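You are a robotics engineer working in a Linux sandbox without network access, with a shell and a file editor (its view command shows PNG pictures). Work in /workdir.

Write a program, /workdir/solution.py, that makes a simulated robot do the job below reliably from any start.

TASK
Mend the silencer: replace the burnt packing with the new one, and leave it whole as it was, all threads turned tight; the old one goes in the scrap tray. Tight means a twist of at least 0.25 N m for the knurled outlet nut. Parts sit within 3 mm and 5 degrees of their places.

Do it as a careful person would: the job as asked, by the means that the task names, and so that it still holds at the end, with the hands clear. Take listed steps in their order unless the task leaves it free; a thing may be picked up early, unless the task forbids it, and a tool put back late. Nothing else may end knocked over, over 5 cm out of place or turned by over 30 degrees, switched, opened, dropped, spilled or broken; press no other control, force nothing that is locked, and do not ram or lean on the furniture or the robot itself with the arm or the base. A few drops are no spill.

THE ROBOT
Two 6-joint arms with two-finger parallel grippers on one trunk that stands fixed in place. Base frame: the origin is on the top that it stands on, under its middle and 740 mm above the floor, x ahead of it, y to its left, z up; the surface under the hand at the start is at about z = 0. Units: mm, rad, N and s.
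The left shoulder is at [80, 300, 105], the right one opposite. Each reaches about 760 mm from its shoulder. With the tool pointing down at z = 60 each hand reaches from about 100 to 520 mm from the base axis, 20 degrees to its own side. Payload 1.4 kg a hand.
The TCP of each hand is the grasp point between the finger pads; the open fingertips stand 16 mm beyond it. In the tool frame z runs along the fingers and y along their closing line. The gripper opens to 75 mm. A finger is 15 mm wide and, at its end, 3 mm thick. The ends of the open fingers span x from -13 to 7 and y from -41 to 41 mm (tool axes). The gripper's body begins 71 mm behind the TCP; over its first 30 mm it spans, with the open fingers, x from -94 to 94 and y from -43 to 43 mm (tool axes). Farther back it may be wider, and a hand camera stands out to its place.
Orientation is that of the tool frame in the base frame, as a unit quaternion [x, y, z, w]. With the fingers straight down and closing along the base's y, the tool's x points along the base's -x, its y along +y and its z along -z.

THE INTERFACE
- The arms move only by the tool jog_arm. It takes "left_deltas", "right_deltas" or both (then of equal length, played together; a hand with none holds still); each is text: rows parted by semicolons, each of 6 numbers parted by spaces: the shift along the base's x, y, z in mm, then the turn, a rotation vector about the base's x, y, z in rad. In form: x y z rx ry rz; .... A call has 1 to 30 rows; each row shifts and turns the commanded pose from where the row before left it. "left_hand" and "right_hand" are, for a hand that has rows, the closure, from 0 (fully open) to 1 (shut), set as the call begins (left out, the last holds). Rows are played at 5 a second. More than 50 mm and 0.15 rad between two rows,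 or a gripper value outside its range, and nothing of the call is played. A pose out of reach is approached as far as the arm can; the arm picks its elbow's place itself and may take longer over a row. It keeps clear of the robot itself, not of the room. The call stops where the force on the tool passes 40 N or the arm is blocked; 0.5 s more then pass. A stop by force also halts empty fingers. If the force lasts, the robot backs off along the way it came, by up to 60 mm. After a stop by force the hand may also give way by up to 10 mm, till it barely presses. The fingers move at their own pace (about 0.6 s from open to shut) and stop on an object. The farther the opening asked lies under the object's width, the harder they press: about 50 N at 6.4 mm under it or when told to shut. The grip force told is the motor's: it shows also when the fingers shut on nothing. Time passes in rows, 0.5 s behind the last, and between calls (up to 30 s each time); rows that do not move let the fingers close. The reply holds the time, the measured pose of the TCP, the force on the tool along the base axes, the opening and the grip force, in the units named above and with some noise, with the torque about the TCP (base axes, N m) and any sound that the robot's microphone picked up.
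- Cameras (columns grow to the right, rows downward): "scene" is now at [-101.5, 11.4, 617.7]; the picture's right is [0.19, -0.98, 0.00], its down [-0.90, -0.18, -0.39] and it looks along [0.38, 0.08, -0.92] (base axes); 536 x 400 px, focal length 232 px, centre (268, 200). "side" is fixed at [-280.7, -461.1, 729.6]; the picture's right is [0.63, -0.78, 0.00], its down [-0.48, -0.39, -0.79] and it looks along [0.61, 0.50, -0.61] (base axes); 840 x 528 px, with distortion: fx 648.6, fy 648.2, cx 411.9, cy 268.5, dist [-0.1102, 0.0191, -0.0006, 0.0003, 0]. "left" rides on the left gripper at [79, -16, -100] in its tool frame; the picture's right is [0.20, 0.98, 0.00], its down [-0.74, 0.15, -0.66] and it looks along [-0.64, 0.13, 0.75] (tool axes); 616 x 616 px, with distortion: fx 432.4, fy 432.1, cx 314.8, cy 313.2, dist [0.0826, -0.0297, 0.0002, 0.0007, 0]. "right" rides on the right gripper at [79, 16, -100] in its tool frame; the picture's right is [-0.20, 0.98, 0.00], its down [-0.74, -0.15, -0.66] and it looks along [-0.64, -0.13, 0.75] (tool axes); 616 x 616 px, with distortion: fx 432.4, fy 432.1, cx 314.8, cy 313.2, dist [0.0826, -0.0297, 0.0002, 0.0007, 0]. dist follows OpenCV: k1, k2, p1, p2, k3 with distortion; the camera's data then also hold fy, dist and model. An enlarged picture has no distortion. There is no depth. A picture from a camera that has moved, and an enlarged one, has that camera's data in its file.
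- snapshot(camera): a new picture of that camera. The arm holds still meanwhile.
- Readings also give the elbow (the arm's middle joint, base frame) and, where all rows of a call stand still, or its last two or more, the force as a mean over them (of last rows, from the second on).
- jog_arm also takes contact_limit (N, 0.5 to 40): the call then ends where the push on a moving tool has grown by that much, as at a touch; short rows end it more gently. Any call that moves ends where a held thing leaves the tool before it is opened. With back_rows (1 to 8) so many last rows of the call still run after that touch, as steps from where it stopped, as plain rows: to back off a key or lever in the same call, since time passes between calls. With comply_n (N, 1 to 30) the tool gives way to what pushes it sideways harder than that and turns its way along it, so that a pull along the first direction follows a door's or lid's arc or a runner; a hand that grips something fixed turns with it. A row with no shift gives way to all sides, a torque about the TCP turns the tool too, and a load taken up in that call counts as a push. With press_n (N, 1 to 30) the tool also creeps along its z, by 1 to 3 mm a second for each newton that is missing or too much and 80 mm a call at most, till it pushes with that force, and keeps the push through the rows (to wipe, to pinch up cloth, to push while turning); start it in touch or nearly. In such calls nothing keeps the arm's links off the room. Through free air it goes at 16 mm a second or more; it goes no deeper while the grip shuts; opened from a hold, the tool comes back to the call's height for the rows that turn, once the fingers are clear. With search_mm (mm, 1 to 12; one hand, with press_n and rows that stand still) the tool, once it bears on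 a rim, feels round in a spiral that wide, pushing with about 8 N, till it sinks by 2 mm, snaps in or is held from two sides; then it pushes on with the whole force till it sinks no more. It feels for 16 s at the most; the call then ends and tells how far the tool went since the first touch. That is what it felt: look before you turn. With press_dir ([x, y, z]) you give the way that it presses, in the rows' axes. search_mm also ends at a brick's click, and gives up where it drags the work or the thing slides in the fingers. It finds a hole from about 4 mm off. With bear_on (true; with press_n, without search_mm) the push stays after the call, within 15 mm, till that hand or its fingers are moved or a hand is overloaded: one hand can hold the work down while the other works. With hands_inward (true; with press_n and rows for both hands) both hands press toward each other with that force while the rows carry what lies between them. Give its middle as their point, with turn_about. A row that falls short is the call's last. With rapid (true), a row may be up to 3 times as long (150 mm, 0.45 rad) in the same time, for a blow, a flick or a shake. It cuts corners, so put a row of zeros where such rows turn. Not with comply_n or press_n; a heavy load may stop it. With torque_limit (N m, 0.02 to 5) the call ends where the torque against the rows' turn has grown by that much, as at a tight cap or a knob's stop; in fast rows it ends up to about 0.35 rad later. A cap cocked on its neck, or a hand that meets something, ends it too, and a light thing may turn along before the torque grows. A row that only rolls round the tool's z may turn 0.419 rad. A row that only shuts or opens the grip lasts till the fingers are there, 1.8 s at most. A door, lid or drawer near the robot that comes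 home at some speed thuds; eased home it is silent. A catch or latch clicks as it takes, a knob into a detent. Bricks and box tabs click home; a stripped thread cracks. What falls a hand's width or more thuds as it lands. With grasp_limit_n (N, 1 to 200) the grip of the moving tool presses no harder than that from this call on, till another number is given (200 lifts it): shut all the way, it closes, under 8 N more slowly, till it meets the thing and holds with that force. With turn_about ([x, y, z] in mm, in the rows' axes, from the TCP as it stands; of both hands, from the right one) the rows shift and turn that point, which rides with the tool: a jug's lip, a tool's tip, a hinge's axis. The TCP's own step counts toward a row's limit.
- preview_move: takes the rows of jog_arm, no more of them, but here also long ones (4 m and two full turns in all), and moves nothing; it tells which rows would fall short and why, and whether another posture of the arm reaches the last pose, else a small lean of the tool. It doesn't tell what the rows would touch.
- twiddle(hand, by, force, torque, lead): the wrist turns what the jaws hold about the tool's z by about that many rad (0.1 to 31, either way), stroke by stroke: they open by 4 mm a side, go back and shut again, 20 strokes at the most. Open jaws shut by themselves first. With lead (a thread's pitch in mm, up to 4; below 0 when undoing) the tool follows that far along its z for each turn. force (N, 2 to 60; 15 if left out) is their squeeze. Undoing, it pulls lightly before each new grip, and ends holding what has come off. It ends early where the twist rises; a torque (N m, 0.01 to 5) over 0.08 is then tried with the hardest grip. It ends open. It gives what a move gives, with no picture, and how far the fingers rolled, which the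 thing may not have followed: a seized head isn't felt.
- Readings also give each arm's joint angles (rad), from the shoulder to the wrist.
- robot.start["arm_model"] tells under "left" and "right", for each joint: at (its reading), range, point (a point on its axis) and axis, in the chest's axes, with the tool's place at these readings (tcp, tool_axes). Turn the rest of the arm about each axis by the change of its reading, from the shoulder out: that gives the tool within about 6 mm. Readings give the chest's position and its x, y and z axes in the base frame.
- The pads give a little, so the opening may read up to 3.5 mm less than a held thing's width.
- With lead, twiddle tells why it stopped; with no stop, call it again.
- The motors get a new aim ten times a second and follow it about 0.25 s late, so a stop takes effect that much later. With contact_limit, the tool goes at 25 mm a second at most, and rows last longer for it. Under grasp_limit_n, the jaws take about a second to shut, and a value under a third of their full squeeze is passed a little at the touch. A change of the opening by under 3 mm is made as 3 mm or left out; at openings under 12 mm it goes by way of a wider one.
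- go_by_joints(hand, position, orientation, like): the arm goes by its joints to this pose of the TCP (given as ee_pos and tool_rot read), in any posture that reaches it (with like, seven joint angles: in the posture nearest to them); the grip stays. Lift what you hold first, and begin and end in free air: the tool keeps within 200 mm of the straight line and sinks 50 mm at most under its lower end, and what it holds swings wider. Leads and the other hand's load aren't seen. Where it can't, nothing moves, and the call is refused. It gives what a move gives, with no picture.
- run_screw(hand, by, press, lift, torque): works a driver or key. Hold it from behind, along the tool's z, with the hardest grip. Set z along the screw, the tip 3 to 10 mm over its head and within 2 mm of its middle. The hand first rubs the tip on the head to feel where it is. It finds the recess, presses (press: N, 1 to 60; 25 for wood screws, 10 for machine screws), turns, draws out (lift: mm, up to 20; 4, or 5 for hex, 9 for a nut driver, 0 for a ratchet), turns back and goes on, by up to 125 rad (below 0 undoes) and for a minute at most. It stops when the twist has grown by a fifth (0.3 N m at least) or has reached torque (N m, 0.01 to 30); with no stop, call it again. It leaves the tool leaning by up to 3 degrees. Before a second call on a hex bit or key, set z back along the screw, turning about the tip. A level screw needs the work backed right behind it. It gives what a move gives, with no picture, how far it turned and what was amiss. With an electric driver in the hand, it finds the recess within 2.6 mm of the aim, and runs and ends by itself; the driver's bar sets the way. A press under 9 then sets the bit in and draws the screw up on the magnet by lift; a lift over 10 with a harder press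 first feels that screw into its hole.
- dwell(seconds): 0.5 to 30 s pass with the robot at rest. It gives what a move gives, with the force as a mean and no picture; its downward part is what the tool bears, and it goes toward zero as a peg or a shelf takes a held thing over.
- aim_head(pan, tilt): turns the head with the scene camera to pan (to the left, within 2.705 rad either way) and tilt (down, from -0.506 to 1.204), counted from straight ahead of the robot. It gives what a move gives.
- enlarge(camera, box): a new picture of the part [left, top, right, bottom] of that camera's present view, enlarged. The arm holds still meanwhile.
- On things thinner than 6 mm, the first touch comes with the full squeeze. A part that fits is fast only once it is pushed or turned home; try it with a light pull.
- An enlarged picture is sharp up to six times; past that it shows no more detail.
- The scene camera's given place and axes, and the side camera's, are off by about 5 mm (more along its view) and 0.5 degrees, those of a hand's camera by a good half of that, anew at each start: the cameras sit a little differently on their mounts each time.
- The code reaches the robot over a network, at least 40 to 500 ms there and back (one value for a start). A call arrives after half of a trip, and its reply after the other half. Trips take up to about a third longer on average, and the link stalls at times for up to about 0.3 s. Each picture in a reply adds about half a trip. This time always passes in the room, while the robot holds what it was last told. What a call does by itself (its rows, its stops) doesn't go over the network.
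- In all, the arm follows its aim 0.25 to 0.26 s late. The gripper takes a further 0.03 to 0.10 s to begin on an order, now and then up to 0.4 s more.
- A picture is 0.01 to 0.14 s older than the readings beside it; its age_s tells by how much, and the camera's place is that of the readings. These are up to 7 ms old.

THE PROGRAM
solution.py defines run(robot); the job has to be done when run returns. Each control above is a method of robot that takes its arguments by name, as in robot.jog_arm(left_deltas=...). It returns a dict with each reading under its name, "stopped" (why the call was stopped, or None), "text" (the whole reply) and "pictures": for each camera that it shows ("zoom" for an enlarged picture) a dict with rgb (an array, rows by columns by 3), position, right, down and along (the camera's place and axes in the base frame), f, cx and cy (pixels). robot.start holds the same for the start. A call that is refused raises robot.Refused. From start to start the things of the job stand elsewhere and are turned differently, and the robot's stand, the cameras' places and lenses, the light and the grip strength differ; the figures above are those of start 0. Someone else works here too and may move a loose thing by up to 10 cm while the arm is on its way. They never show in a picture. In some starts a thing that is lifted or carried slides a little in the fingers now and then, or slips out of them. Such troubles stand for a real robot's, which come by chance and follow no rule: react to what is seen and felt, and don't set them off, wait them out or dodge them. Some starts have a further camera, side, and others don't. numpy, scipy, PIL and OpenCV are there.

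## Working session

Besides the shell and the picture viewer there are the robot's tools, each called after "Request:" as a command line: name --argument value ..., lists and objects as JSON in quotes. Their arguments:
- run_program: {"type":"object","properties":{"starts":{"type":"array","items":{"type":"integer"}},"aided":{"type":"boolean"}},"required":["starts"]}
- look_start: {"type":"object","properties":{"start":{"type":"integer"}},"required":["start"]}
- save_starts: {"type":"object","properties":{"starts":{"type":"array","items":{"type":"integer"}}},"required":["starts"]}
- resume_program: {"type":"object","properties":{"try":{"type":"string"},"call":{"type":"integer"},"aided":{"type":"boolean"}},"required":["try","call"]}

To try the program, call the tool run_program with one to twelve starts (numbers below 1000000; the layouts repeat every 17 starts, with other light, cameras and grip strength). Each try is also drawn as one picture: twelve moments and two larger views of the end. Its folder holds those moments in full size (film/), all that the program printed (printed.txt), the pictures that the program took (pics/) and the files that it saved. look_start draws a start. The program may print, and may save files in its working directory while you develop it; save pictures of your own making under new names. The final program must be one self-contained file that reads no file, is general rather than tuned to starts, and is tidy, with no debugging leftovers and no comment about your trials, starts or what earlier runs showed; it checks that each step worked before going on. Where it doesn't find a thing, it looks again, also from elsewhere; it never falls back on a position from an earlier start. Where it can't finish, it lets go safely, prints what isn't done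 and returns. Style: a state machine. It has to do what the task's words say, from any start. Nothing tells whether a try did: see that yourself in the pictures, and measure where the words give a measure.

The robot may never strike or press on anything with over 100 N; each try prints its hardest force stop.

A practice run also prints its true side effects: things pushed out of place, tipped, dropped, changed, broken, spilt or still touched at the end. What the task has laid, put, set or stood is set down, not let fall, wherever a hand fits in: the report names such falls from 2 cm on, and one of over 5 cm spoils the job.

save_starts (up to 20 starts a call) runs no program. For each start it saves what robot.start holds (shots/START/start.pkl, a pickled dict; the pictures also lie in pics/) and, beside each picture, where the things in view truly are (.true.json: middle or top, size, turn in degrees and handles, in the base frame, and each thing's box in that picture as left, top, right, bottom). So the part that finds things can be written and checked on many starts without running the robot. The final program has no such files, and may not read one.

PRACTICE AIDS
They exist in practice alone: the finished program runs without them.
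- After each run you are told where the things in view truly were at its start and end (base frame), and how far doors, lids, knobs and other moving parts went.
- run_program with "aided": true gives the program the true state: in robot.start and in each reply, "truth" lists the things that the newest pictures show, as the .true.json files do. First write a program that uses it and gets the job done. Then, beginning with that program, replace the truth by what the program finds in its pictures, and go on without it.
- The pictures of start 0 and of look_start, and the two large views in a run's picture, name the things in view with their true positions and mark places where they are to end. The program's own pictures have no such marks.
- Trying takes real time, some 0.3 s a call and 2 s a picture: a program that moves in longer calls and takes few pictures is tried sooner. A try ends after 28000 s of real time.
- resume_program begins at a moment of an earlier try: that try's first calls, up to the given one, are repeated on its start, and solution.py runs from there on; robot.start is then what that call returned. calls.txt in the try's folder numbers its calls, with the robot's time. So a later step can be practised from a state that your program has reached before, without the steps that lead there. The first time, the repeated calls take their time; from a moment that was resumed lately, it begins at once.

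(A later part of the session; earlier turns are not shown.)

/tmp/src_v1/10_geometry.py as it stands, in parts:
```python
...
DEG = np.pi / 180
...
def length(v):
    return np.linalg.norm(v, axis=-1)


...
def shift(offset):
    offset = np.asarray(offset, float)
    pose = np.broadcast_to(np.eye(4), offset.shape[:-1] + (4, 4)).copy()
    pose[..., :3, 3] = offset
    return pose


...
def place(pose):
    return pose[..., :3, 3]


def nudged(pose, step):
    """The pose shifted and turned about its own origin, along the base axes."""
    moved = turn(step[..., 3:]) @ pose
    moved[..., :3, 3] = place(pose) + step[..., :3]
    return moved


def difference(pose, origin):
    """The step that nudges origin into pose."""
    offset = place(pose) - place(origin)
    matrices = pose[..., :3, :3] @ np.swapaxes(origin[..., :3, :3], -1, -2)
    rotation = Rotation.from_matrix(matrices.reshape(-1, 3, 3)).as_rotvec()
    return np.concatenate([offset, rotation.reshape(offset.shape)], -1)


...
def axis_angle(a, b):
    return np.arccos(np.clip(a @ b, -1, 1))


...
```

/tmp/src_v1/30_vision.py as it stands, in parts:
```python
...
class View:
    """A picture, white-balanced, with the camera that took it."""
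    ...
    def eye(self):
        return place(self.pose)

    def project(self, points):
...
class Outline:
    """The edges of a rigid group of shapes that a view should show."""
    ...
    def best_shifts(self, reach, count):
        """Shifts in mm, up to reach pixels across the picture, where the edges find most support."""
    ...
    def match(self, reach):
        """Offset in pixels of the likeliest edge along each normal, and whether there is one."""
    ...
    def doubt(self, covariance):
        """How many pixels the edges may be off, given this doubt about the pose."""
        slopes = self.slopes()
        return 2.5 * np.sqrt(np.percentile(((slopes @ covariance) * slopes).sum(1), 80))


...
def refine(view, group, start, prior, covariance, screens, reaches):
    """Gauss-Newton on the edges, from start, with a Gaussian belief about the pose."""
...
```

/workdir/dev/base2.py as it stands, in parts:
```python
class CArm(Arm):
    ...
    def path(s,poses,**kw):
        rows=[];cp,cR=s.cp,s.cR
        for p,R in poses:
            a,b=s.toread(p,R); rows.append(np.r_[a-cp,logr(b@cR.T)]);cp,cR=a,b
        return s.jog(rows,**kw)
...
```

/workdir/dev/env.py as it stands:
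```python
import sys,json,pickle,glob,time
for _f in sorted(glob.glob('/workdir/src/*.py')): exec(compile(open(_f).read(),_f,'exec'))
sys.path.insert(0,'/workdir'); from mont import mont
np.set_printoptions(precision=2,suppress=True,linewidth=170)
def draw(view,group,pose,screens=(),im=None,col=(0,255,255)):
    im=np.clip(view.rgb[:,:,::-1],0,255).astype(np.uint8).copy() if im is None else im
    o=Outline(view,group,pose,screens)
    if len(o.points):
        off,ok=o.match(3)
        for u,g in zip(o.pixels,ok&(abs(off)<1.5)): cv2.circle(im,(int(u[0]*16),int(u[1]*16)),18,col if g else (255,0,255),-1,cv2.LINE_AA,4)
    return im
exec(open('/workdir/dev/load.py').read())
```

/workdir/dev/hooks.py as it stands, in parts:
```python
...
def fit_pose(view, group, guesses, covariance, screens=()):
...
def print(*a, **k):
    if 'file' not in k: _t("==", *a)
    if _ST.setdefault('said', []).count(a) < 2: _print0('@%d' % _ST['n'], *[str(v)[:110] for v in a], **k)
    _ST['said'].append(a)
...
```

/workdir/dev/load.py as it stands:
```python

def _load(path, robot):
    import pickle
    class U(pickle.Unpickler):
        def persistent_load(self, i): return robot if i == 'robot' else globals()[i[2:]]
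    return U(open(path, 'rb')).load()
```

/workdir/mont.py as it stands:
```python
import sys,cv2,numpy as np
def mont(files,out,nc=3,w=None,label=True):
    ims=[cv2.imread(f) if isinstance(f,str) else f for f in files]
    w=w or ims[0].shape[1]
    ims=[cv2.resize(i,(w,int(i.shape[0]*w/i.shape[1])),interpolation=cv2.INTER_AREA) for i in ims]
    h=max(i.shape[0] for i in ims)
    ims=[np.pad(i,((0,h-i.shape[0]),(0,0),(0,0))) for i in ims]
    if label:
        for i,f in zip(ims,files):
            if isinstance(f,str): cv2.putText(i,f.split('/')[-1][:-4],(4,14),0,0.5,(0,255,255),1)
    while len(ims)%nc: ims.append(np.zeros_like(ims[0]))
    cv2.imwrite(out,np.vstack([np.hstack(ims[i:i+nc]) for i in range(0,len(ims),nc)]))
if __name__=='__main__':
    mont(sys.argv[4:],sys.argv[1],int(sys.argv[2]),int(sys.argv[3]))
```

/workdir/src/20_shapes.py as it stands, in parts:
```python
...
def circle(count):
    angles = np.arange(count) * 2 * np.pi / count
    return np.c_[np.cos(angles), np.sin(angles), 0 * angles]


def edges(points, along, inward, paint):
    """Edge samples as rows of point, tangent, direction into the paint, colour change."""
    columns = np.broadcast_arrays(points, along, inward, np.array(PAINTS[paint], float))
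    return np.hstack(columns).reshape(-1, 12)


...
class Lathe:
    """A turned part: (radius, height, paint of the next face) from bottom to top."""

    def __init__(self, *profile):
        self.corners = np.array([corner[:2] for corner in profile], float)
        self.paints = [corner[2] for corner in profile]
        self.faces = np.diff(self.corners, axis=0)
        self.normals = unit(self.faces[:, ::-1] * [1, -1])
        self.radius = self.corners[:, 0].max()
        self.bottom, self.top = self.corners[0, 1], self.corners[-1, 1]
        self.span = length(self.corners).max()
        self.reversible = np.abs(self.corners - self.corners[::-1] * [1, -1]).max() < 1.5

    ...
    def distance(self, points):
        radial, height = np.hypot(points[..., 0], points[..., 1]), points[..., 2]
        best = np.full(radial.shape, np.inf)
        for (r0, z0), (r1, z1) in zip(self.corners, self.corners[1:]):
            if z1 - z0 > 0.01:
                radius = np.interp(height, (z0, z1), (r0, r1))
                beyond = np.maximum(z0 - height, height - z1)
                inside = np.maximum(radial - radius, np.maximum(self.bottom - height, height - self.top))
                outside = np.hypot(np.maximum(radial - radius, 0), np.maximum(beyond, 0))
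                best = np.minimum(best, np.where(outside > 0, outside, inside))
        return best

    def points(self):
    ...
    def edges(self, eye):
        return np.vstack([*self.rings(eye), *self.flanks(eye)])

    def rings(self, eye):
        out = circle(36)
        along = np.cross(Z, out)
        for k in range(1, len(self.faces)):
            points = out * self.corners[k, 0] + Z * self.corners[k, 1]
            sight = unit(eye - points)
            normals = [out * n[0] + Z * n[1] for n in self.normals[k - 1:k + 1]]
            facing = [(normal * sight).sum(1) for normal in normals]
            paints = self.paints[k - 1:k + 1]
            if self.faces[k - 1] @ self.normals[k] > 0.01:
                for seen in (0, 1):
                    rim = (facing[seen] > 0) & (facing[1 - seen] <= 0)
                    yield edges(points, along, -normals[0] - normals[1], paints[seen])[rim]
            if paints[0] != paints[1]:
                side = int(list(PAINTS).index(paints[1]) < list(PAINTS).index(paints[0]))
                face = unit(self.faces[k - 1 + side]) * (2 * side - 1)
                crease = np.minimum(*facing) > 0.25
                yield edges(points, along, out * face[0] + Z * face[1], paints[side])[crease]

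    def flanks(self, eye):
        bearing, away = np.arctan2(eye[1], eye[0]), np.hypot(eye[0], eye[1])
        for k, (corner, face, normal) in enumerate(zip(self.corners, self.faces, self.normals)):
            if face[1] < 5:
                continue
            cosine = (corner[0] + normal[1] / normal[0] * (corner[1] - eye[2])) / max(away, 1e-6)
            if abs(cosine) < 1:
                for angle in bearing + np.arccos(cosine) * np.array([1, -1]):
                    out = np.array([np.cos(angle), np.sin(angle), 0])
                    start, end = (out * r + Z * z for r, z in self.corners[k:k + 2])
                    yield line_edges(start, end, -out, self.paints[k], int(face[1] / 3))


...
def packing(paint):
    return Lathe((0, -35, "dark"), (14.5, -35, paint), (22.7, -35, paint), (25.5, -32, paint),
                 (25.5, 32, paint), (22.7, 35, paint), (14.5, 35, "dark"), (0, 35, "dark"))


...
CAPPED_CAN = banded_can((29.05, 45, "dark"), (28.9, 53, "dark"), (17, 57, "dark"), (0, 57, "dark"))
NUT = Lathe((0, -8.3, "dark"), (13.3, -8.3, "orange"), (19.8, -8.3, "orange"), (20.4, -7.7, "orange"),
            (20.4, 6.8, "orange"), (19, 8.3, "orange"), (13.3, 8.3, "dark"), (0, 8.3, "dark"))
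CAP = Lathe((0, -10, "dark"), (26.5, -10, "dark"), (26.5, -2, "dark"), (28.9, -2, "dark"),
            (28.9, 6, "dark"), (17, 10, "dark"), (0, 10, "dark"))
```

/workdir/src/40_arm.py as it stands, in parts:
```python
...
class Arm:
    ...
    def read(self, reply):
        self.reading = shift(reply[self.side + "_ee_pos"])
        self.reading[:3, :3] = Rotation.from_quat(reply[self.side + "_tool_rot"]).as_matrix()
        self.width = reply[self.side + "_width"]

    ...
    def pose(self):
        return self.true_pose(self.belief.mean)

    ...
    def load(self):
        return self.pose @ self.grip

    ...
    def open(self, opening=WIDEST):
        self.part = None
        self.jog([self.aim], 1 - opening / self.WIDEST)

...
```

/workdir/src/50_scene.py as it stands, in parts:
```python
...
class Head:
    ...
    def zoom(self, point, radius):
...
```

View /workdir/view/a.png

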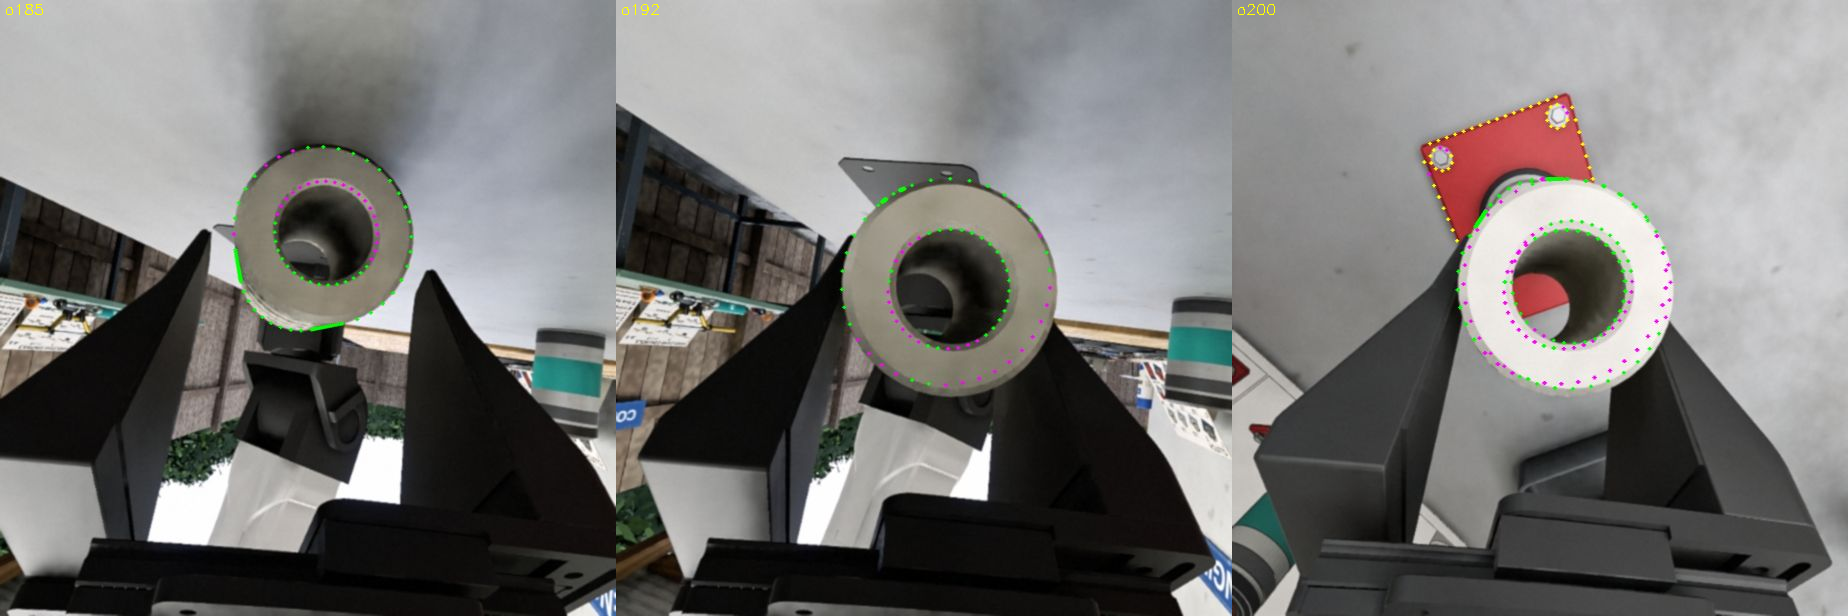

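```bash
cd /workdir && cat > dev/fitlib.py <<'E'
exec(open('/workdir/dev/env.py').read())
import os
from PIL import Image
class FR:
    def aim_head(s,**k): pass
def job(run,n): return _load('/workdir/runs/%s/job_%s.pkl'%(run,'%03d'%n if isinstance(n,int) else n),FR())
_C={}
def fits(run):
    F=_load('/workdir/runs/%s/fits.pkl'%run,FR())
    idx=[(json.load(open(p)),p[:-5]+'.png') for p in sorted(glob.glob('/workdir/runs/%s/pics/*.json'%run)) if 'true' not in p]
    _C[run]=idx
    return F
def view_of(run,rec):
    cam=rec[1]
    def d(j): 
        try: return np.abs(np.array(j['position'])-cam['position']).sum()+100*np.abs(np.array(j['along'])-cam['along']).sum()+abs(j['f']-cam['f'])+abs(j['cx']-cam['cx'])+abs(j['cy']-cam['cy'])
        except KeyError: return 1e9
    c=sorted((d(j)+1e-4*abs(int(os.path.basename(p).split('_')[0])-rec[0]*1.08),p) for j,p in _C[run])
    v=View(dict(cam,rgb=np.array(Image.open(c[0][1]).convert('RGB')))); v.pose=rec[4]; v.path=c[0][1]
    return v
def truth_of(rec,key):
    t=rec[10]
    if not t: return None
    t=t['things'] if isinstance(t,dict) else t
    return next((o for o in t if key in o['name'] and 'centre' in o),None)
E
cat > /tmp/a.py <<'E'
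exec(open('/workdir/dev/fitlib.py').read())
run='022_start4';F=fits(run)
ims=[]
for n in (190,200):
    r=[r for r in F if r[0]==n and r[2]=='new'][0 if n==190 else 2]
    v=view_of(run,r); print(v.path, truth_of(r,'new'))
    c=v.project(place(r[9].pose)).astype(int)
    im=np.clip(v.rgb[:,:,::-1],0,255).astype(np.uint8); x0,y0=c[0]-130,c[1]-160
    im=cv2.resize(im[y0:y0+300,x0:x0+300],None,fx=3,fy=3,interpolation=cv2.INTER_CUBIC)
    o=Outline(v,r[5],r[9].pose,r[8])
    for u in o.pixels: cv2.circle(im,(int((u[0]-x0+.5)*3),int((u[1]-y0+.5)*3)),2,(0,0,255),-1)
    ims.append(im)
cv2.imwrite('view/a.png',np.hstack(ims))
E
python3 /tmp/a.py
```

```text
/workdir/runs/022_start4/pics/218_left.png {'name': 'new packing', 'centre': [98.0, -142.0, 41.0], 'size': [51.0, 51.0, 70.0], 'yaw': -22.0, 'tilt': 90, 'foot_top_z': [14.0, 67.0]}
/workdir/runs/022_start4/pics/229_left.png {'name': 'new packing', 'centre': [295.0, -90.0, 176.0], 'size': [51.0, 51.0, 70.0], 'yaw': 63.0, 'tilt': 160, 'foot_top_z': [134.0, 218.0]}
```

View /workdir/view/a.png

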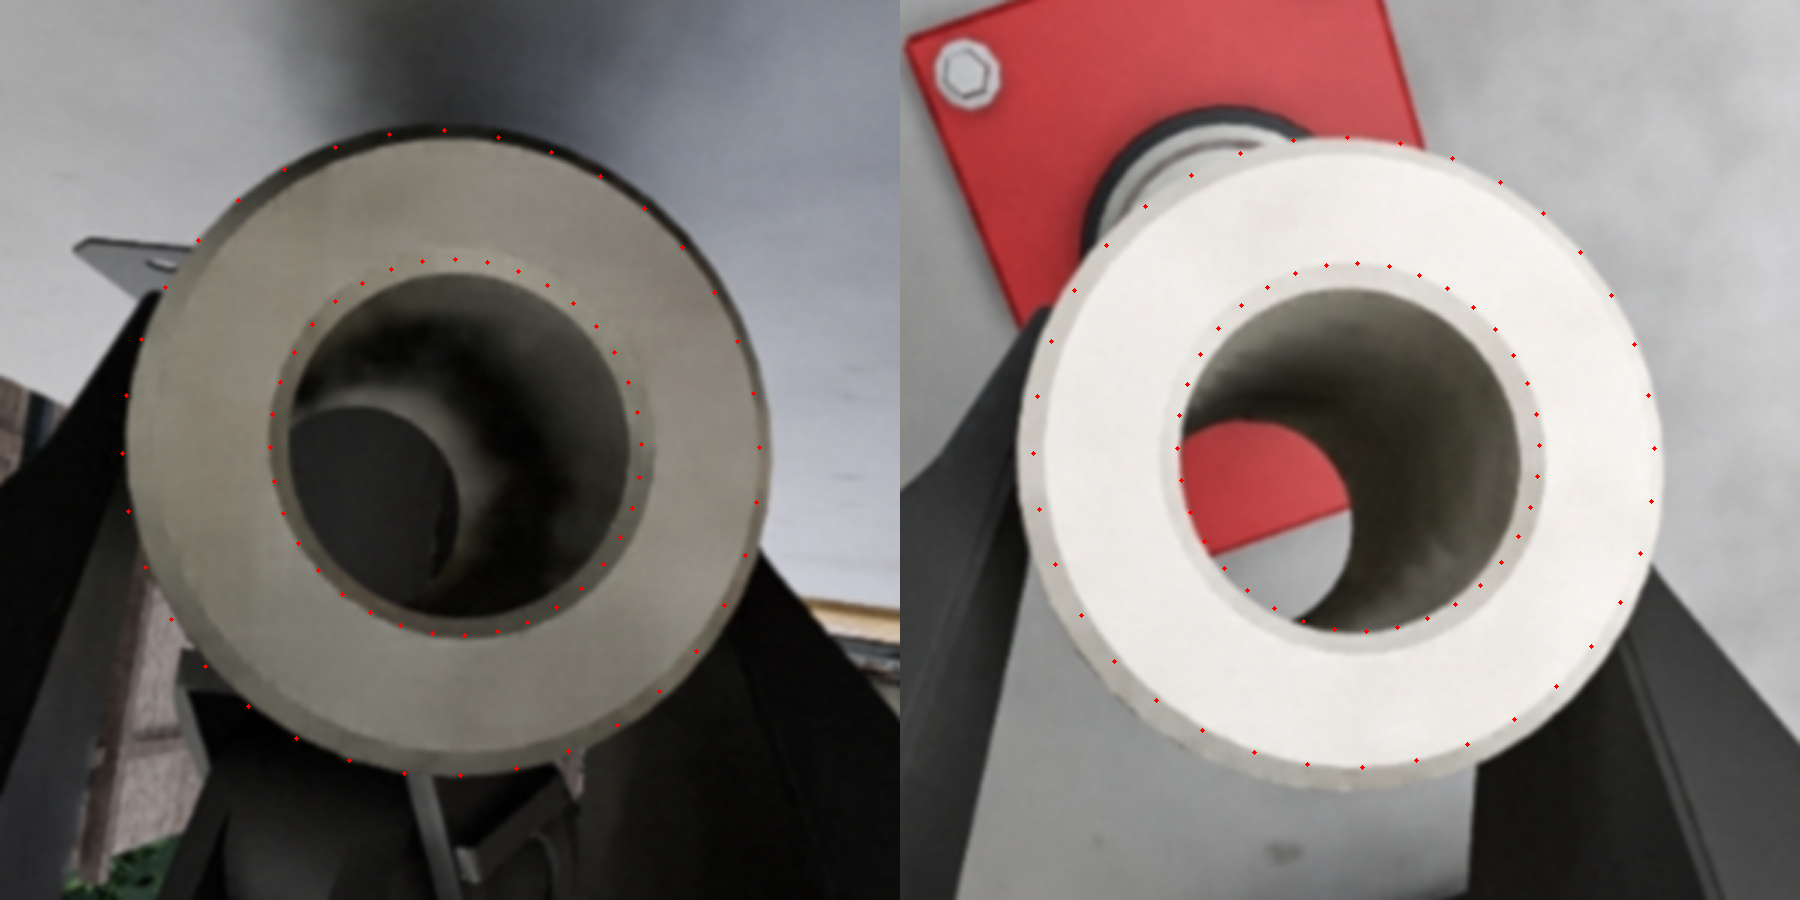

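```bash
cd /workdir && python3 - <<'E'
p='src/20_shapes.py'; s=open(p).read()
s=s.replace('''    """A turned part: (radius, height, paint of the next face) from bottom to top."""

    def __init__(self, *profile):
''','''    """A turned part: (radius, height, paint of the next face) from bottom to top, and its bore."""

    def __init__(self, *profile, bore=0.0):
        self.bore = bore
''')
s=s.replace("self.bottom, self.top = self.corners[0, 1], self.corners[-1, 1]","self.bottom, self.top = self.corners[:, 1].min(), self.corners[:, 1].max()")
s=s.replace('''                best = np.minimum(best, np.where(outside > 0, outside, inside))
        return best
''','''                best = np.minimum(best, np.where(outside > 0, outside, inside))
        return np.maximum(best, self.bore - radial) if self.bore else best
''')
s=s.replace('''        along = np.cross(Z, out)
        for k in range(1, len(self.faces)):
''','''        along = np.cross(Z, out)
        if self.bore:
            far_end = self.corners[0 if eye[2] > 0 else -1, 1]
            yield edges(out * self.bore + Z * far_end, along, out, "pale")[out @ eye > self.bore]
        for k in range(1, len(self.faces)):
''')
s=s.replace("self.paints[k], int(face[1] / 3))","self.paints[k], int(face[1] / 3 * away / length(eye)) + 1)")
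s=s.replace('''    return Lathe((0, -35, "dark"), (14.5, -35, paint), (22.7, -35, paint), (25.5, -32, paint),
                 (25.5, 32, paint), (22.7, 35, paint), (14.5, 35, "dark"), (0, 35, "dark"))''',
'''    return Lathe((0, -33.5, "dark"), (13.5, -33.5, paint), (15, -35, paint), (23.5, -35, paint), (25.5, -33, paint),
                 (25.5, 33, paint), (23.5, 35, paint), (15, 35, paint), (13.5, 33.5, "dark"), (0, 33.5, "dark"),
                 bore=13.5)''')
s=s.replace('''[out @ eye > self.bore]''','''[out @ eye < self.bore]''')
open(p,'w').write(s)
E
cat > /tmp/a.py <<'E'
exec(open('/workdir/dev/fitlib.py').read())
run='022_start4';F=fits(run)
ims=[]
G=[(packing('white'),np.eye(4))]
for n in (185,190,200):
  R=[r for r in F if r[0]==n and r[2]=='new']
  for r in R:
    v=view_of(run,r); f=fit_pose(v,G,r[6],r[7],r[8]); print(n,f.score,f.count,place(f.pose),axis_angle(f.pose[:3,2],Z)/DEG,truth_of(r,'new')['tilt'])
  c=v.project(place(f.pose)).astype(int)
  im=draw(v,G,f.pose,r[8]); x0,y0=c[0]-130,c[1]-160
  ims.append(cv2.resize(im[y0:y0+300,x0:x0+300],None,fx=1.7,fy=1.7,interpolation=cv2.INTER_CUBIC))
cv2.imwrite('view/a.png',np.hstack(ims))
E
python3 /tmp/a.py
```

```text
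Traceback (most recent call last):
  File "/tmp/a.py", line 8, in <module>
    v=view_of(run,r); f=fit_pose(v,G,r[6],r[7],r[8]); print(n,f.score,f.count,place(f.pose),axis_angle(f.pose[:3,2],Z)/DEG,truth_of(r,'new')['tilt'])
                        ~~~~~~~~^^^^^^^^^^^^^^^^^^^^
  File "/workdir/src/30_vision.py", line 170, in fit_pose
    outline = Outline(view, group, guess, screens)
  File "/workdir/src/30_vision.py", line 72, in __init__
    hidden = clearance(probes[1:], screens, 1).min(0) < 0.5
             ~~~~~~~~~^^^^^^^^^^^^^^^^^^^^^^^^
  File "/workdir/src/20_shapes.py", line 36, in clearance
    nearest[near] = np.minimum(nearest[near], shape.distance(local[near]))
                                              ~~~~~~~~~~~~~~^^^^^^^^^^^^^
  File "/workdir/src/20_shapes.py", line 96, in distance
    return np.maximum(best, self.bore - radial) if self.bore else best
                                                   ^^^^^^^^^
AttributeError: 'Lathe' object has no attribute 'bore'
```

View /workdir/view/a.png

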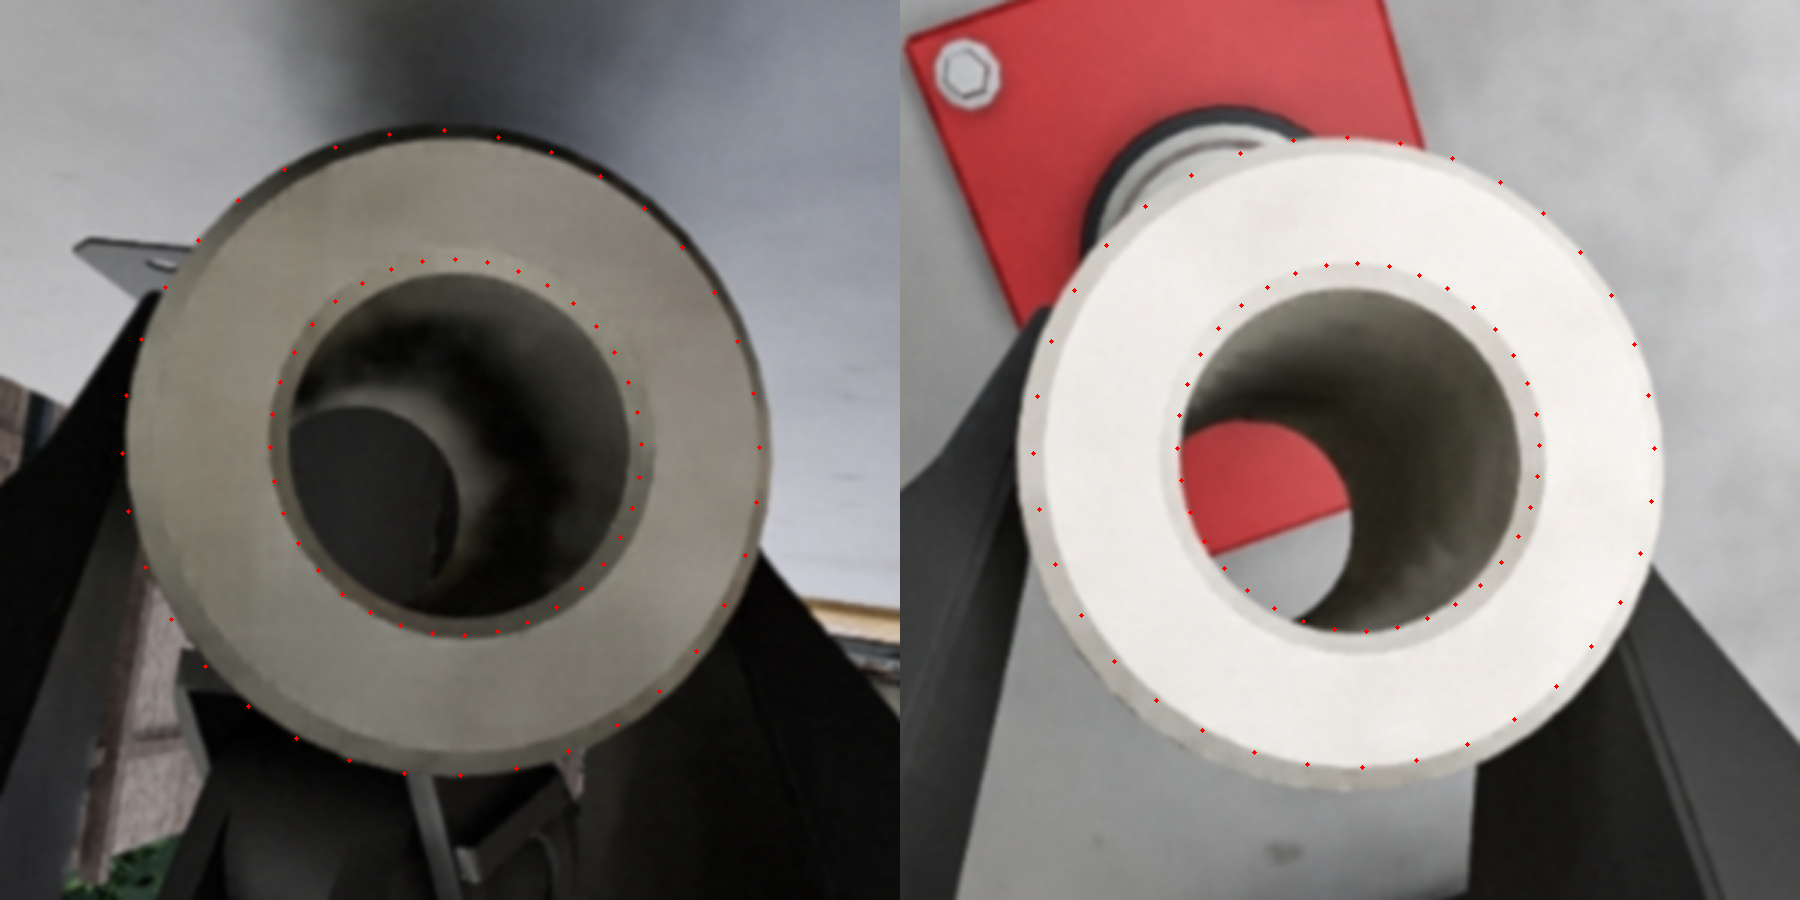

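```bash
cd /workdir && echo "Lathe.bore=0.0" >> dev/fitlib.py && python3 /tmp/a.py
```

```text
185 0.95 100 [  93.49 -144.18   29.  ] 90.60008121803494 90
190 0.9468085106382979 94 [  94.69 -145.62   44.88] 90.42981591163051 90
190 0.9468085106382979 94 [  94.69 -145.62   44.88] 90.43483274664608 90
190 0.7142857142857143 98 [  94.49 -144.8    48.17] 96.570907393591 90
200 0.4174757281553398 103 [ 286.56 -101.97  172.48] 0.5009367297775907 160
200 0.5098039215686274 102 [ 286.53 -101.94  173.93] 0.5884556526407972 160
200 0.9368421052631579 95 [291.75 -92.86 175.32] 20.273707743409915 160
```

```bash
cd /workdir && cat > /tmp/a.py <<'E'
exec(open('/workdir/dev/fitlib.py').read())
ims=[]
def crop(run,name,who,k,half=130,z=None):
    F=fits(run); R=[r for r in F if r[2]==name and who in r[3]]; r=R[k]
    v=view_of(run,r); f=fit_pose(v,r[5],r[6],r[7],r[8]); print(run,r[0],name,r[3],round(f.score,2),f.count)
    c=v.project(place(f.pose)).astype(int); x0,y0=np.clip(c-half,0,v.size-2*half)
    s=600/(2*half)
    im=np.clip(v.rgb[:,:,::-1],0,255).astype(np.uint8)
    im=cv2.resize(im[y0:y0+2*half,x0:x0+2*half],(600,600),interpolation=cv2.INTER_CUBIC)
    o=Outline(v,r[5],f.pose,r[8]); off,ok=o.match(3)
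    for u,g in zip(o.pixels,ok&(abs(off)<1.5)): cv2.circle(im,(int((u[0]-x0+.5)*s),int((u[1]-y0+.5)*s)),2,(0,255,0) if g else (255,0,255),-1)
    ims.append(im)
crop('022_start4','nut','measure_grip',1,90)
crop('022_start4','nut','release_nut',-1,90)
crop('022_start10','can','measure_grip',1,190)
cv2.imwrite('view/a.png',np.hstack(ims))
E
python3 /tmp/a.py
```

```text
022_start4 94 nut measure_grip<look<lift 0.79 70
022_start4 527 nut sight<release_nut<tighten_nut 0.66 80
022_start10 141 can measure_grip<look<lift 0.81 160
```

View /workdir/view/a.png

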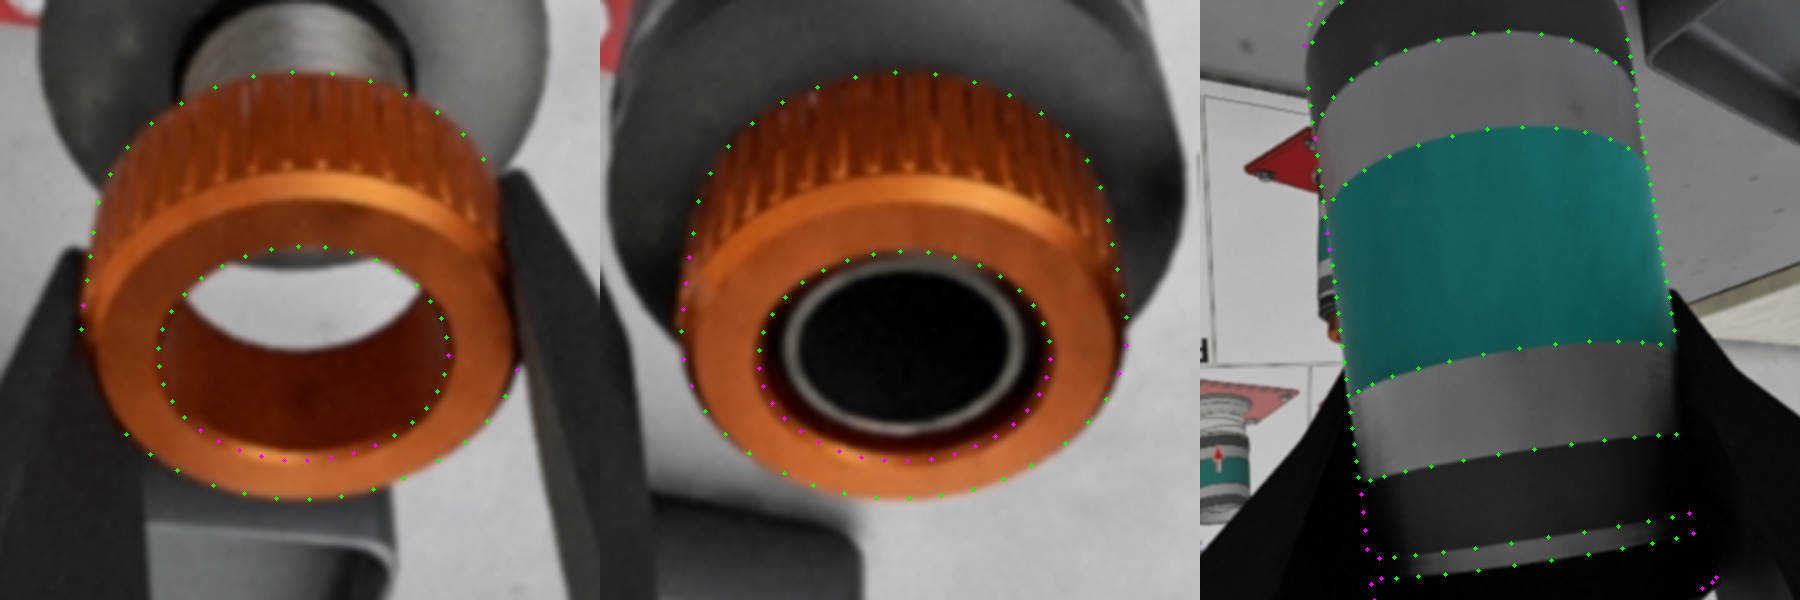

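```bash
cd /workdir && cat > /tmp/a.py <<'E'
exec(open('/workdir/dev/fitlib.py').read())
F=fits('022_start10'); r=[r for r in F if r[2]=='can' and 'measure_grip' in r[3]][1]; v=view_of('022_start10',r); print(v.path)
a=cv2.imread(v.path)
b=cv2.imread('start0/pics/000_side.png'); print(b.shape)
c=cv2.imread('start0/pics/000_left.png')
import glob
z=sorted(glob.glob('runs/00*/pics/*zoom.png')); print(len(z),z[:12])
cv2.imwrite('view/a.png',np.hstack([cv2.resize(a[150:550,0:300],None,fx=2,fy=2,interpolation=cv2.INTER_CUBIC),cv2.resize(c,(800,800))]))
E
python3 /tmp/a.py
```

```text
/workdir/runs/022_start10/pics/170_right.png
(528, 840, 3)
27 ['runs/002_start0/pics/004_zoom.png', 'runs/002_start0/pics/005_zoom.png', 'runs/002_start0/pics/006_zoom.png', 'runs/002_start0/pics/007_zoom.png', 'runs/002_start0/pics/008_zoom.png', 'runs/002_start0/pics/009_zoom.png', 'runs/002_start0/pics/010_zoom.png', 'runs/002_start0/pics/011_zoom.png', 'runs/004_start2/pics/013_zoom.png', 'runs/004_start2/pics/017_zoom.png', 'runs/004_start2/pics/029_zoom.png', 'runs/004_start2/pics/033_zoom.png']
```

```bash
cd /workdir && python3 - <<'E'
import cv2,numpy as np
a=cv2.imread('runs/022_start10/pics/170_right.png')
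z=[cv2.imread('runs/002_start0/pics/%03d_zoom.png'%k) for k in range(4,12)]
print([i.shape for i in z])
E
python3 mont.py view/a.png 4 450 runs/022_start10/pics/170_right.png runs/002_start0/pics/00[4-9]_zoom.png runs/002_start0/pics/010_zoom.png
```

```text
[(526, 840, 3), (526, 840, 3), (526, 840, 3), (526, 840, 3), (526, 840, 3), (526, 840, 3), (526, 840, 3), (400, 536, 3)]
```

View /workdir/view/a.png

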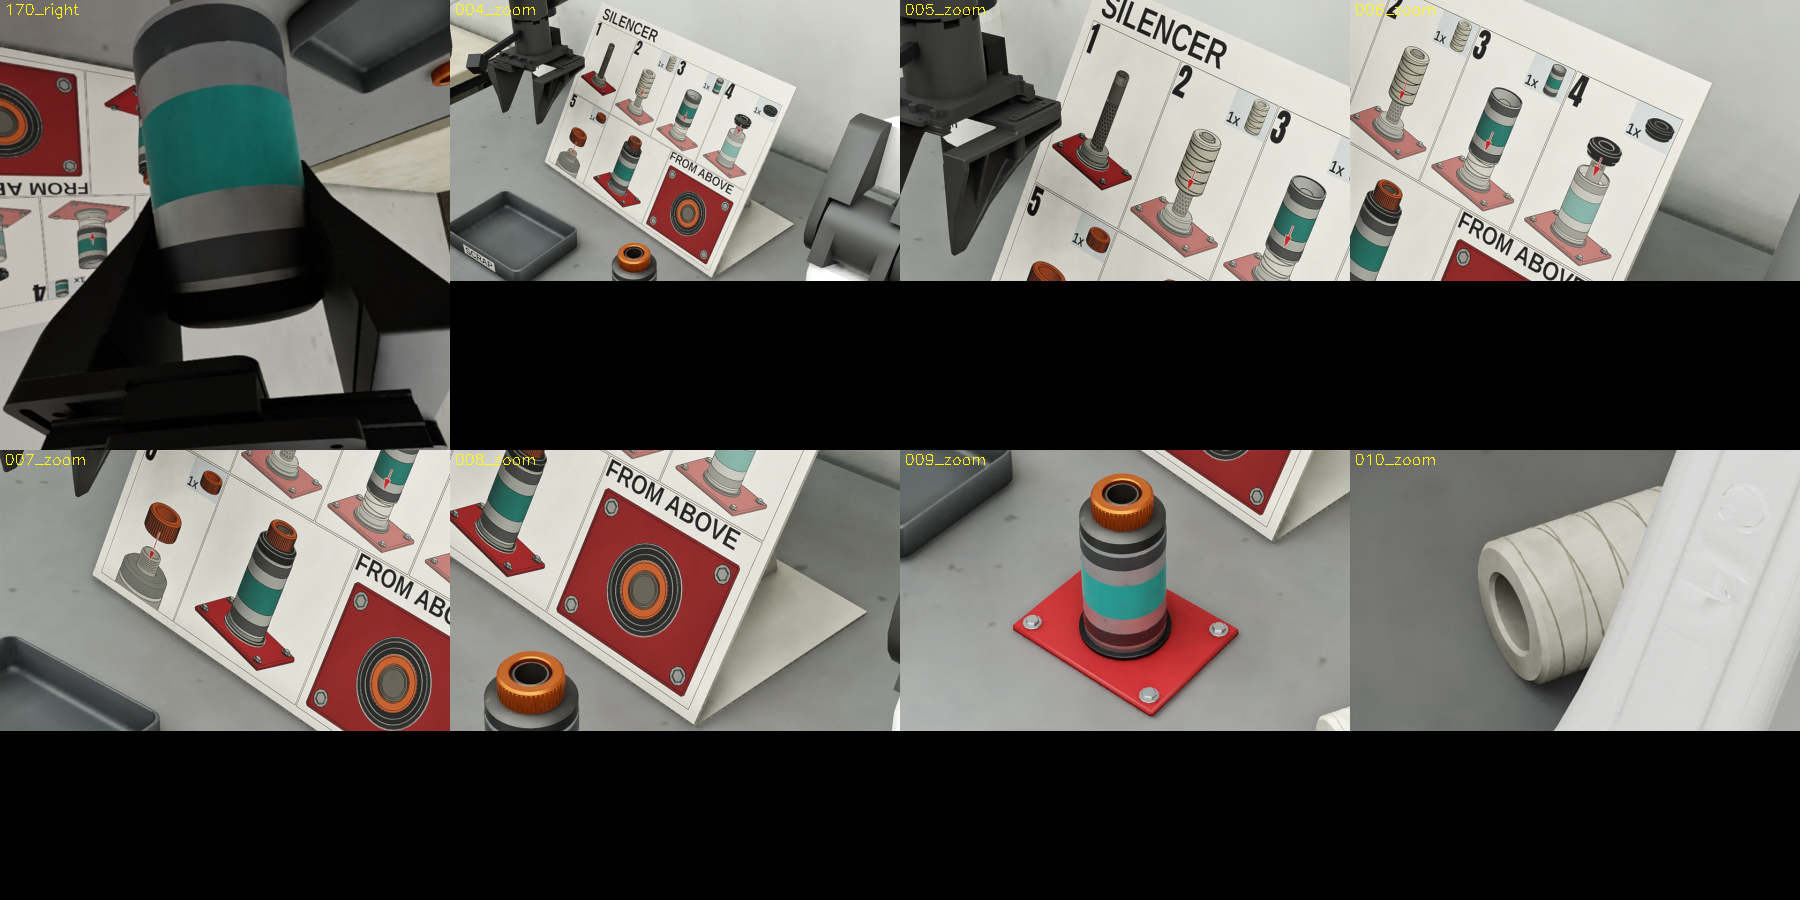

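```bash
cd /workdir && python3 - <<'E'
p='src/20_shapes.py'; s=open(p).read()
a=s.index("NUT = Lathe"); b=s.index("CAP = Lathe")
s=s[:a]+'''NUT = Lathe((0, -7.6, "dark"), (12.7, -7.6, "orange"), (13.4, -8.3, "orange"), (19.8, -8.3, "orange"),
            (20.4, -7.7, "orange"), (20.4, 6.8, "orange"), (19, 8.3, "orange"), (13.4, 8.3, "orange"),
            (12.7, 7.6, "dark"), (0, 7.6, "dark"), bore=12.7)
'''+s[b:]
open(p,'w').write(s)
E
cat > /tmp/a.py <<'E'
exec(open('/workdir/dev/fitlib.py').read())
from collections import defaultdict
S=defaultdict(list)
for run in ('022_start4','022_start10','022_start3','022_start11'):
  F=fits(run)
  for r in F:
    if r[2] not in('nut','new','old') or len(r[6])>1: continue
    G=[(NUT if r[2]=='nut' else packing('white' if r[2]=='new' else 'dark'),np.eye(4))]
    k=(r[2],r[3].split('<')[0]+'<'+r[3].split('<')[1][:7])
    if sum(1 for x in S[k] if x[3]==run)>=5 or r[9].score<0.5: continue
    v=view_of(run,r); f=fit_pose(v,G,r[6],r[7],r[8]); S[k].append((r[9].score,f.score,f.count,run,length(place(f.pose)-place(r[9].pose))))
for k,v in S.items():
    a=np.array([(x[0],x[1],x[2],x[4]) for x in v]); print(k,len(a),'old',a[:,0].mean().round(2),'new',a[:,1].mean().round(2),'min',a[:,1].min().round(2),'n',a[:,2].min(),'moved',a[:,3].mean().round(1))
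run='022_start8';F=fits(run); r=[r for r in F if r[0]==119][0]; v=view_of(run,r)
o=Outline(v,r[5],r[6][0],r[8]); print('doubt',o.doubt(r[7]),np.sqrt(np.diag(r[7]))*[1,1,1,57,57,57])
for off in o.best_shifts(min(o.doubt(r[7]),150),8):
    f=refine(v,r[5],shift(off)@r[6][0],r[6][0],r[7],r[8],np.geomspace(14,3,4)); g=refine(v,r[5],f.pose,r[6][0],r[7],r[8],(6,4,3,2.5,2.5))
    print(off,round(f.score,2),round(g.score,2),difference(g.pose,r[6][0])*[1,1,1,57,57,57])
cv2.imwrite('view/a.png',draw(v,r[5],r[6][0],r[8]))
E
python3 /tmp/a.py
```

```text
('nut', 'sight<reach_f') 18 old 0.73 new 0.96 min 0.85 n 69.0 moved 0.4
('nut', 'sight<release') 20 old 0.71 new 0.92 min 0.86 n 71.0 moved 0.9
('nut', 'measure_grip<look') 20 old 0.74 new 0.84 min 0.71 n 76.0 moved 0.5
('nut', 'sight<let_go') 7 old 0.77 new 0.92 min 0.79 n 70.0 moved 0.8
('new', 'recognise<confirm') 14 old 0.9 new 0.95 min 0.86 n 92.0 moved 1.3
('nut', 'recognise<confirm') 20 old 0.81 new 0.93 min 0.87 n 82.0 moved 0.3
('old', 'sight<reach_f') 12 old 0.69 new 0.76 min 0.66 n 67.0 moved 1.4
('old', 'measure_grip<look') 20 old 0.66 new 0.74 min 0.63 n 65.0 moved 0.8
('old', 'sight<let_go') 4 old 0.83 new 0.74 min 0.68 n 83.0 moved 1.0
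('old', 'recognise<confirm') 20 old 0.63 new 0.63 min 0.58 n 60.0 moved 0.9
('new', 'sight<reach_f') 16 old 0.76 new 0.85 min 0.71 n 76.0 moved 0.9
('new', 'measure_grip<look') 20 old 0.68 new 0.71 min 0.4 n 64.0 moved 1.6
('new', 'sight<let_go') 6 old 0.81 new 0.83 min 0.66 n 53.0 moved 0.9
doubt 124.35752826183538 [16.26 15.89 17.52  2.35  2.02  2.13]
[-20.38  20.6   43.75] 0.21 0.21 [-7.65 36.04 38.31  4.18 -3.75  3.28]
[-14.26  15.97  45.16] 0.11 0.13 [-11.18  17.66  47.38   6.01  -2.06   1.08]
[-20.53  18.04  18.71] 0.13 0.16 [-22.65  15.42  19.88   2.15  -1.34   2.97]
[-26.51  25.23  42.34] 0.15 0.2 [-18.05  41.51  38.03   6.27  -1.26   2.86]
[-14.41  13.41  20.12] 0.16 0.16 [-13.88  11.75  20.05   2.4   -1.17   1.8 ]
[-20.46  19.32  31.23] 0.18 0.19 [-14.38  28.03  32.97   3.91  -2.55   2.97]
[-14.58  17.31  55.25] 0.16 0.15 [-5.8  34.62 51.02  6.56 -3.    0.93]
[-22.22  23.42  56.61] 0.17 0.15 [-17.75  30.38  54.87   7.28  -1.87   1.98]
```

View /workdir/view/a.png

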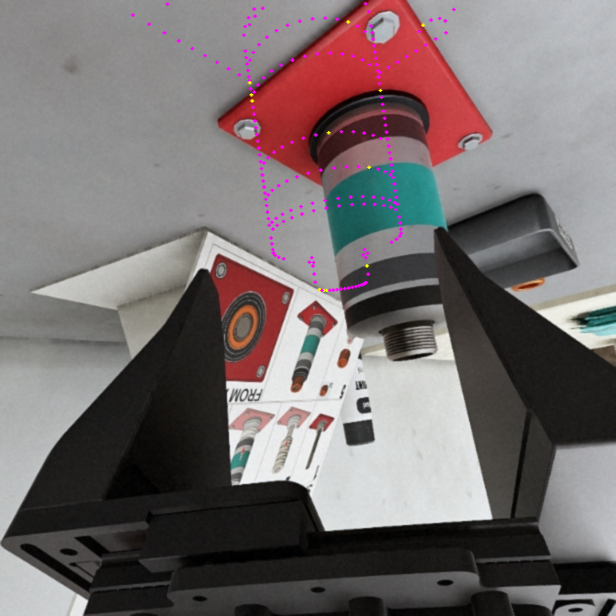

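```bash
cd /workdir && cat > /tmp/a.py <<'E'
exec(open('/workdir/dev/fitlib.py').read())
run='022_start8';F=fits(run); r=[r for r in F if r[0]==119][0]; v=view_of(run,r)
w,V=np.linalg.eigh(r[7]); g0=r[6][0]
t=time.time()
for k in range(6):
  for s in (1.5,-1.5):
    g=nudged(g0,s*np.sqrt(w[k])*V[:,k]); f=fit_pose(v,r[5],[g],r[7],r[8]); d=difference(f.pose,g0)
    print(k,s,round(f.score,2),f.count,d*[1,1,1,57,57,57],round(d@np.linalg.solve(r[7],d),1))
print(time.time()-t)
for run in sorted(glob.glob('runs/0[12]*/trace.txt')):
    L=open(run).read().split('\n'); seen=set(); side=None; out=[]
    for l in L:
        p=l.split()
        if len(p)>2 and p[2] in 'lr': side=p[2]
        if 'fit Fix look' in l and side not in seen: seen.add(side); out.append(side+' '+l[l.index(' s0.'):].split(' at')[0]+' '+l[l.index(' d ['):].replace('  ',' '))
    if out and run>'runs/017': print(run[5:-10],out)
E
python3 /tmp/a.py
```

```text
0 1.5 0.38 191 [-4.92 39.09 37.3   3.6  -3.81  3.61] 10.8
0 -1.5 0.37 193 [-4.19 40.36 37.5   4.69 -4.51  3.4 ] 11.0
1 1.5 0.22 188 [-6.47 32.83 37.1   5.66 -0.78  2.86] 9.5
1 -1.5 0.26 187 [-7.04 36.84 38.73  4.09 -3.65  1.66] 11.2
2 1.5 0.36 190 [-5.08 39.   37.43  3.9  -4.04  4.5 ] 10.8
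2 -1.5 0.22 183 [-24.43  39.96  38.3    6.52   0.33   1.2 ] 15.8
3 1.5 0.52 189 [-0.64 45.52 37.66  5.17 -4.92  2.14] 14.4
3 -1.5 0.22 196 [-22.5   14.27  28.69   2.88  -2.6    3.23] 10.7
4 1.5 0.39 192 [-4.34 40.46 37.45  4.22 -4.04  3.51] 10.1
4 -1.5 0.4 191 [-4.16 40.68 37.44  4.27 -4.08  3.4 ] 10.1
5 1.5 0.22 196 [-26.92  10.36  22.87   2.2   -0.98   2.82] 9.3
5 -1.5 0.51 188 [-0.25 45.71 37.71  5.17 -5.1   2.51] 14.7
5.604926824569702
017_start0 ['l  s0.30 n147  d [13.1 -2.1 2.6 0.3 -2.1 -0.3] ']
017_start1 ['r  s0.75 n146  d [-9. 13.5 -6.6 0.8 1.9 2.5] ']
017_start10 ['l  s0.86 n129  d [-16.7  9.6 -7.1  1.4  2.8 -0.6] ']
017_start11 ['l  s0.88 n138  d [-6.3 -5.7 -2.4 -0.7 -0. -0.6] ', 'r  s0.86 n170  d [ -1.8 -8.1 -12.4 -1.7  2.3 -1.5] ']
017_start3 ['r  s0.85 n165  d [ -2.8 -12.5 -5.9 -2.4  1.2  0.8] ']
017_start5 ['r  s0.91 n139  d [-6.3 2.7 -7.4 -1.1 3.2 3.4] ']
017_start6 ['l  s0.85 n141  d [-0.4 -8.4 -4.3 -1. -0.9 -1.5] ']
017_start7 ['r  s0.77 n117  d [-13.8 11.7 -3.  1.9  1.5 -0.8] ', 'l  s0.80 n81  d [-4.8 6.5 -9.2 1.5 0.9 -0.7] ']
017_start8 ['l  s0.81 n167  d [-4.5 -3.3 -3.6 -1.4 1.1 2.3] ']
017_start9 ['r  s0.88 n151  d [ 2.2 -7.5 -6.1 -0.6 0.5 -1. ] ']
021_start0 ['l  s0.29 n147  d [13.5 -2.2 2.1 0.3 -2.3 -0.4] ', 'r  s0.87 n213  d [2.4 6. 3.2 1.1 0.3 0.3] ']
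022_start1 ['r  s0.78 n144  d [-8.8 13.2 -6.6 0.8 1.9 2.5] ']
022_start10 ['l  s0.88 n131  d [-17.  9.2 -7.2  1.4  2.8 -0.6] ', 'r  s0.83 n152  d [-10.3  0.2 -4.1  0.  1.1 -0.1] ']
022_start11 ['l  s0.87 n137  d [-6.5 -5.4 -2.2 -0.7 0. -0.7] ', 'r  s0.88 n172  d [ -1.8 -8.1 -12.5 -1.7  2.3 -1.8] ']
022_start3 ['r  s0.84 n166  d [ -2.8 -12.5 -6.  -2.4  1.2  0.8] ', 'l  s0.80 n69  d [-12.4 -7.3 -1.4 -1.5  2.4 -1.1] ']
022_start4 ['r  s0.77 n139  d [-4.7 11.1 -5.6 1.4 1.7 1.2] ', 'l  s0.90 n87  d [ -2.1 -10.7  6.  -1.6 -0.8  0.3] ']
022_start8 ['l  s0.81 n171  d [-4.4 -3.3 -3.9 -1.4 1.  2.4] ', 'r  s0.32 n190  d [-6.4 37.5 37.8 4. -3.8 3.3] ']
```

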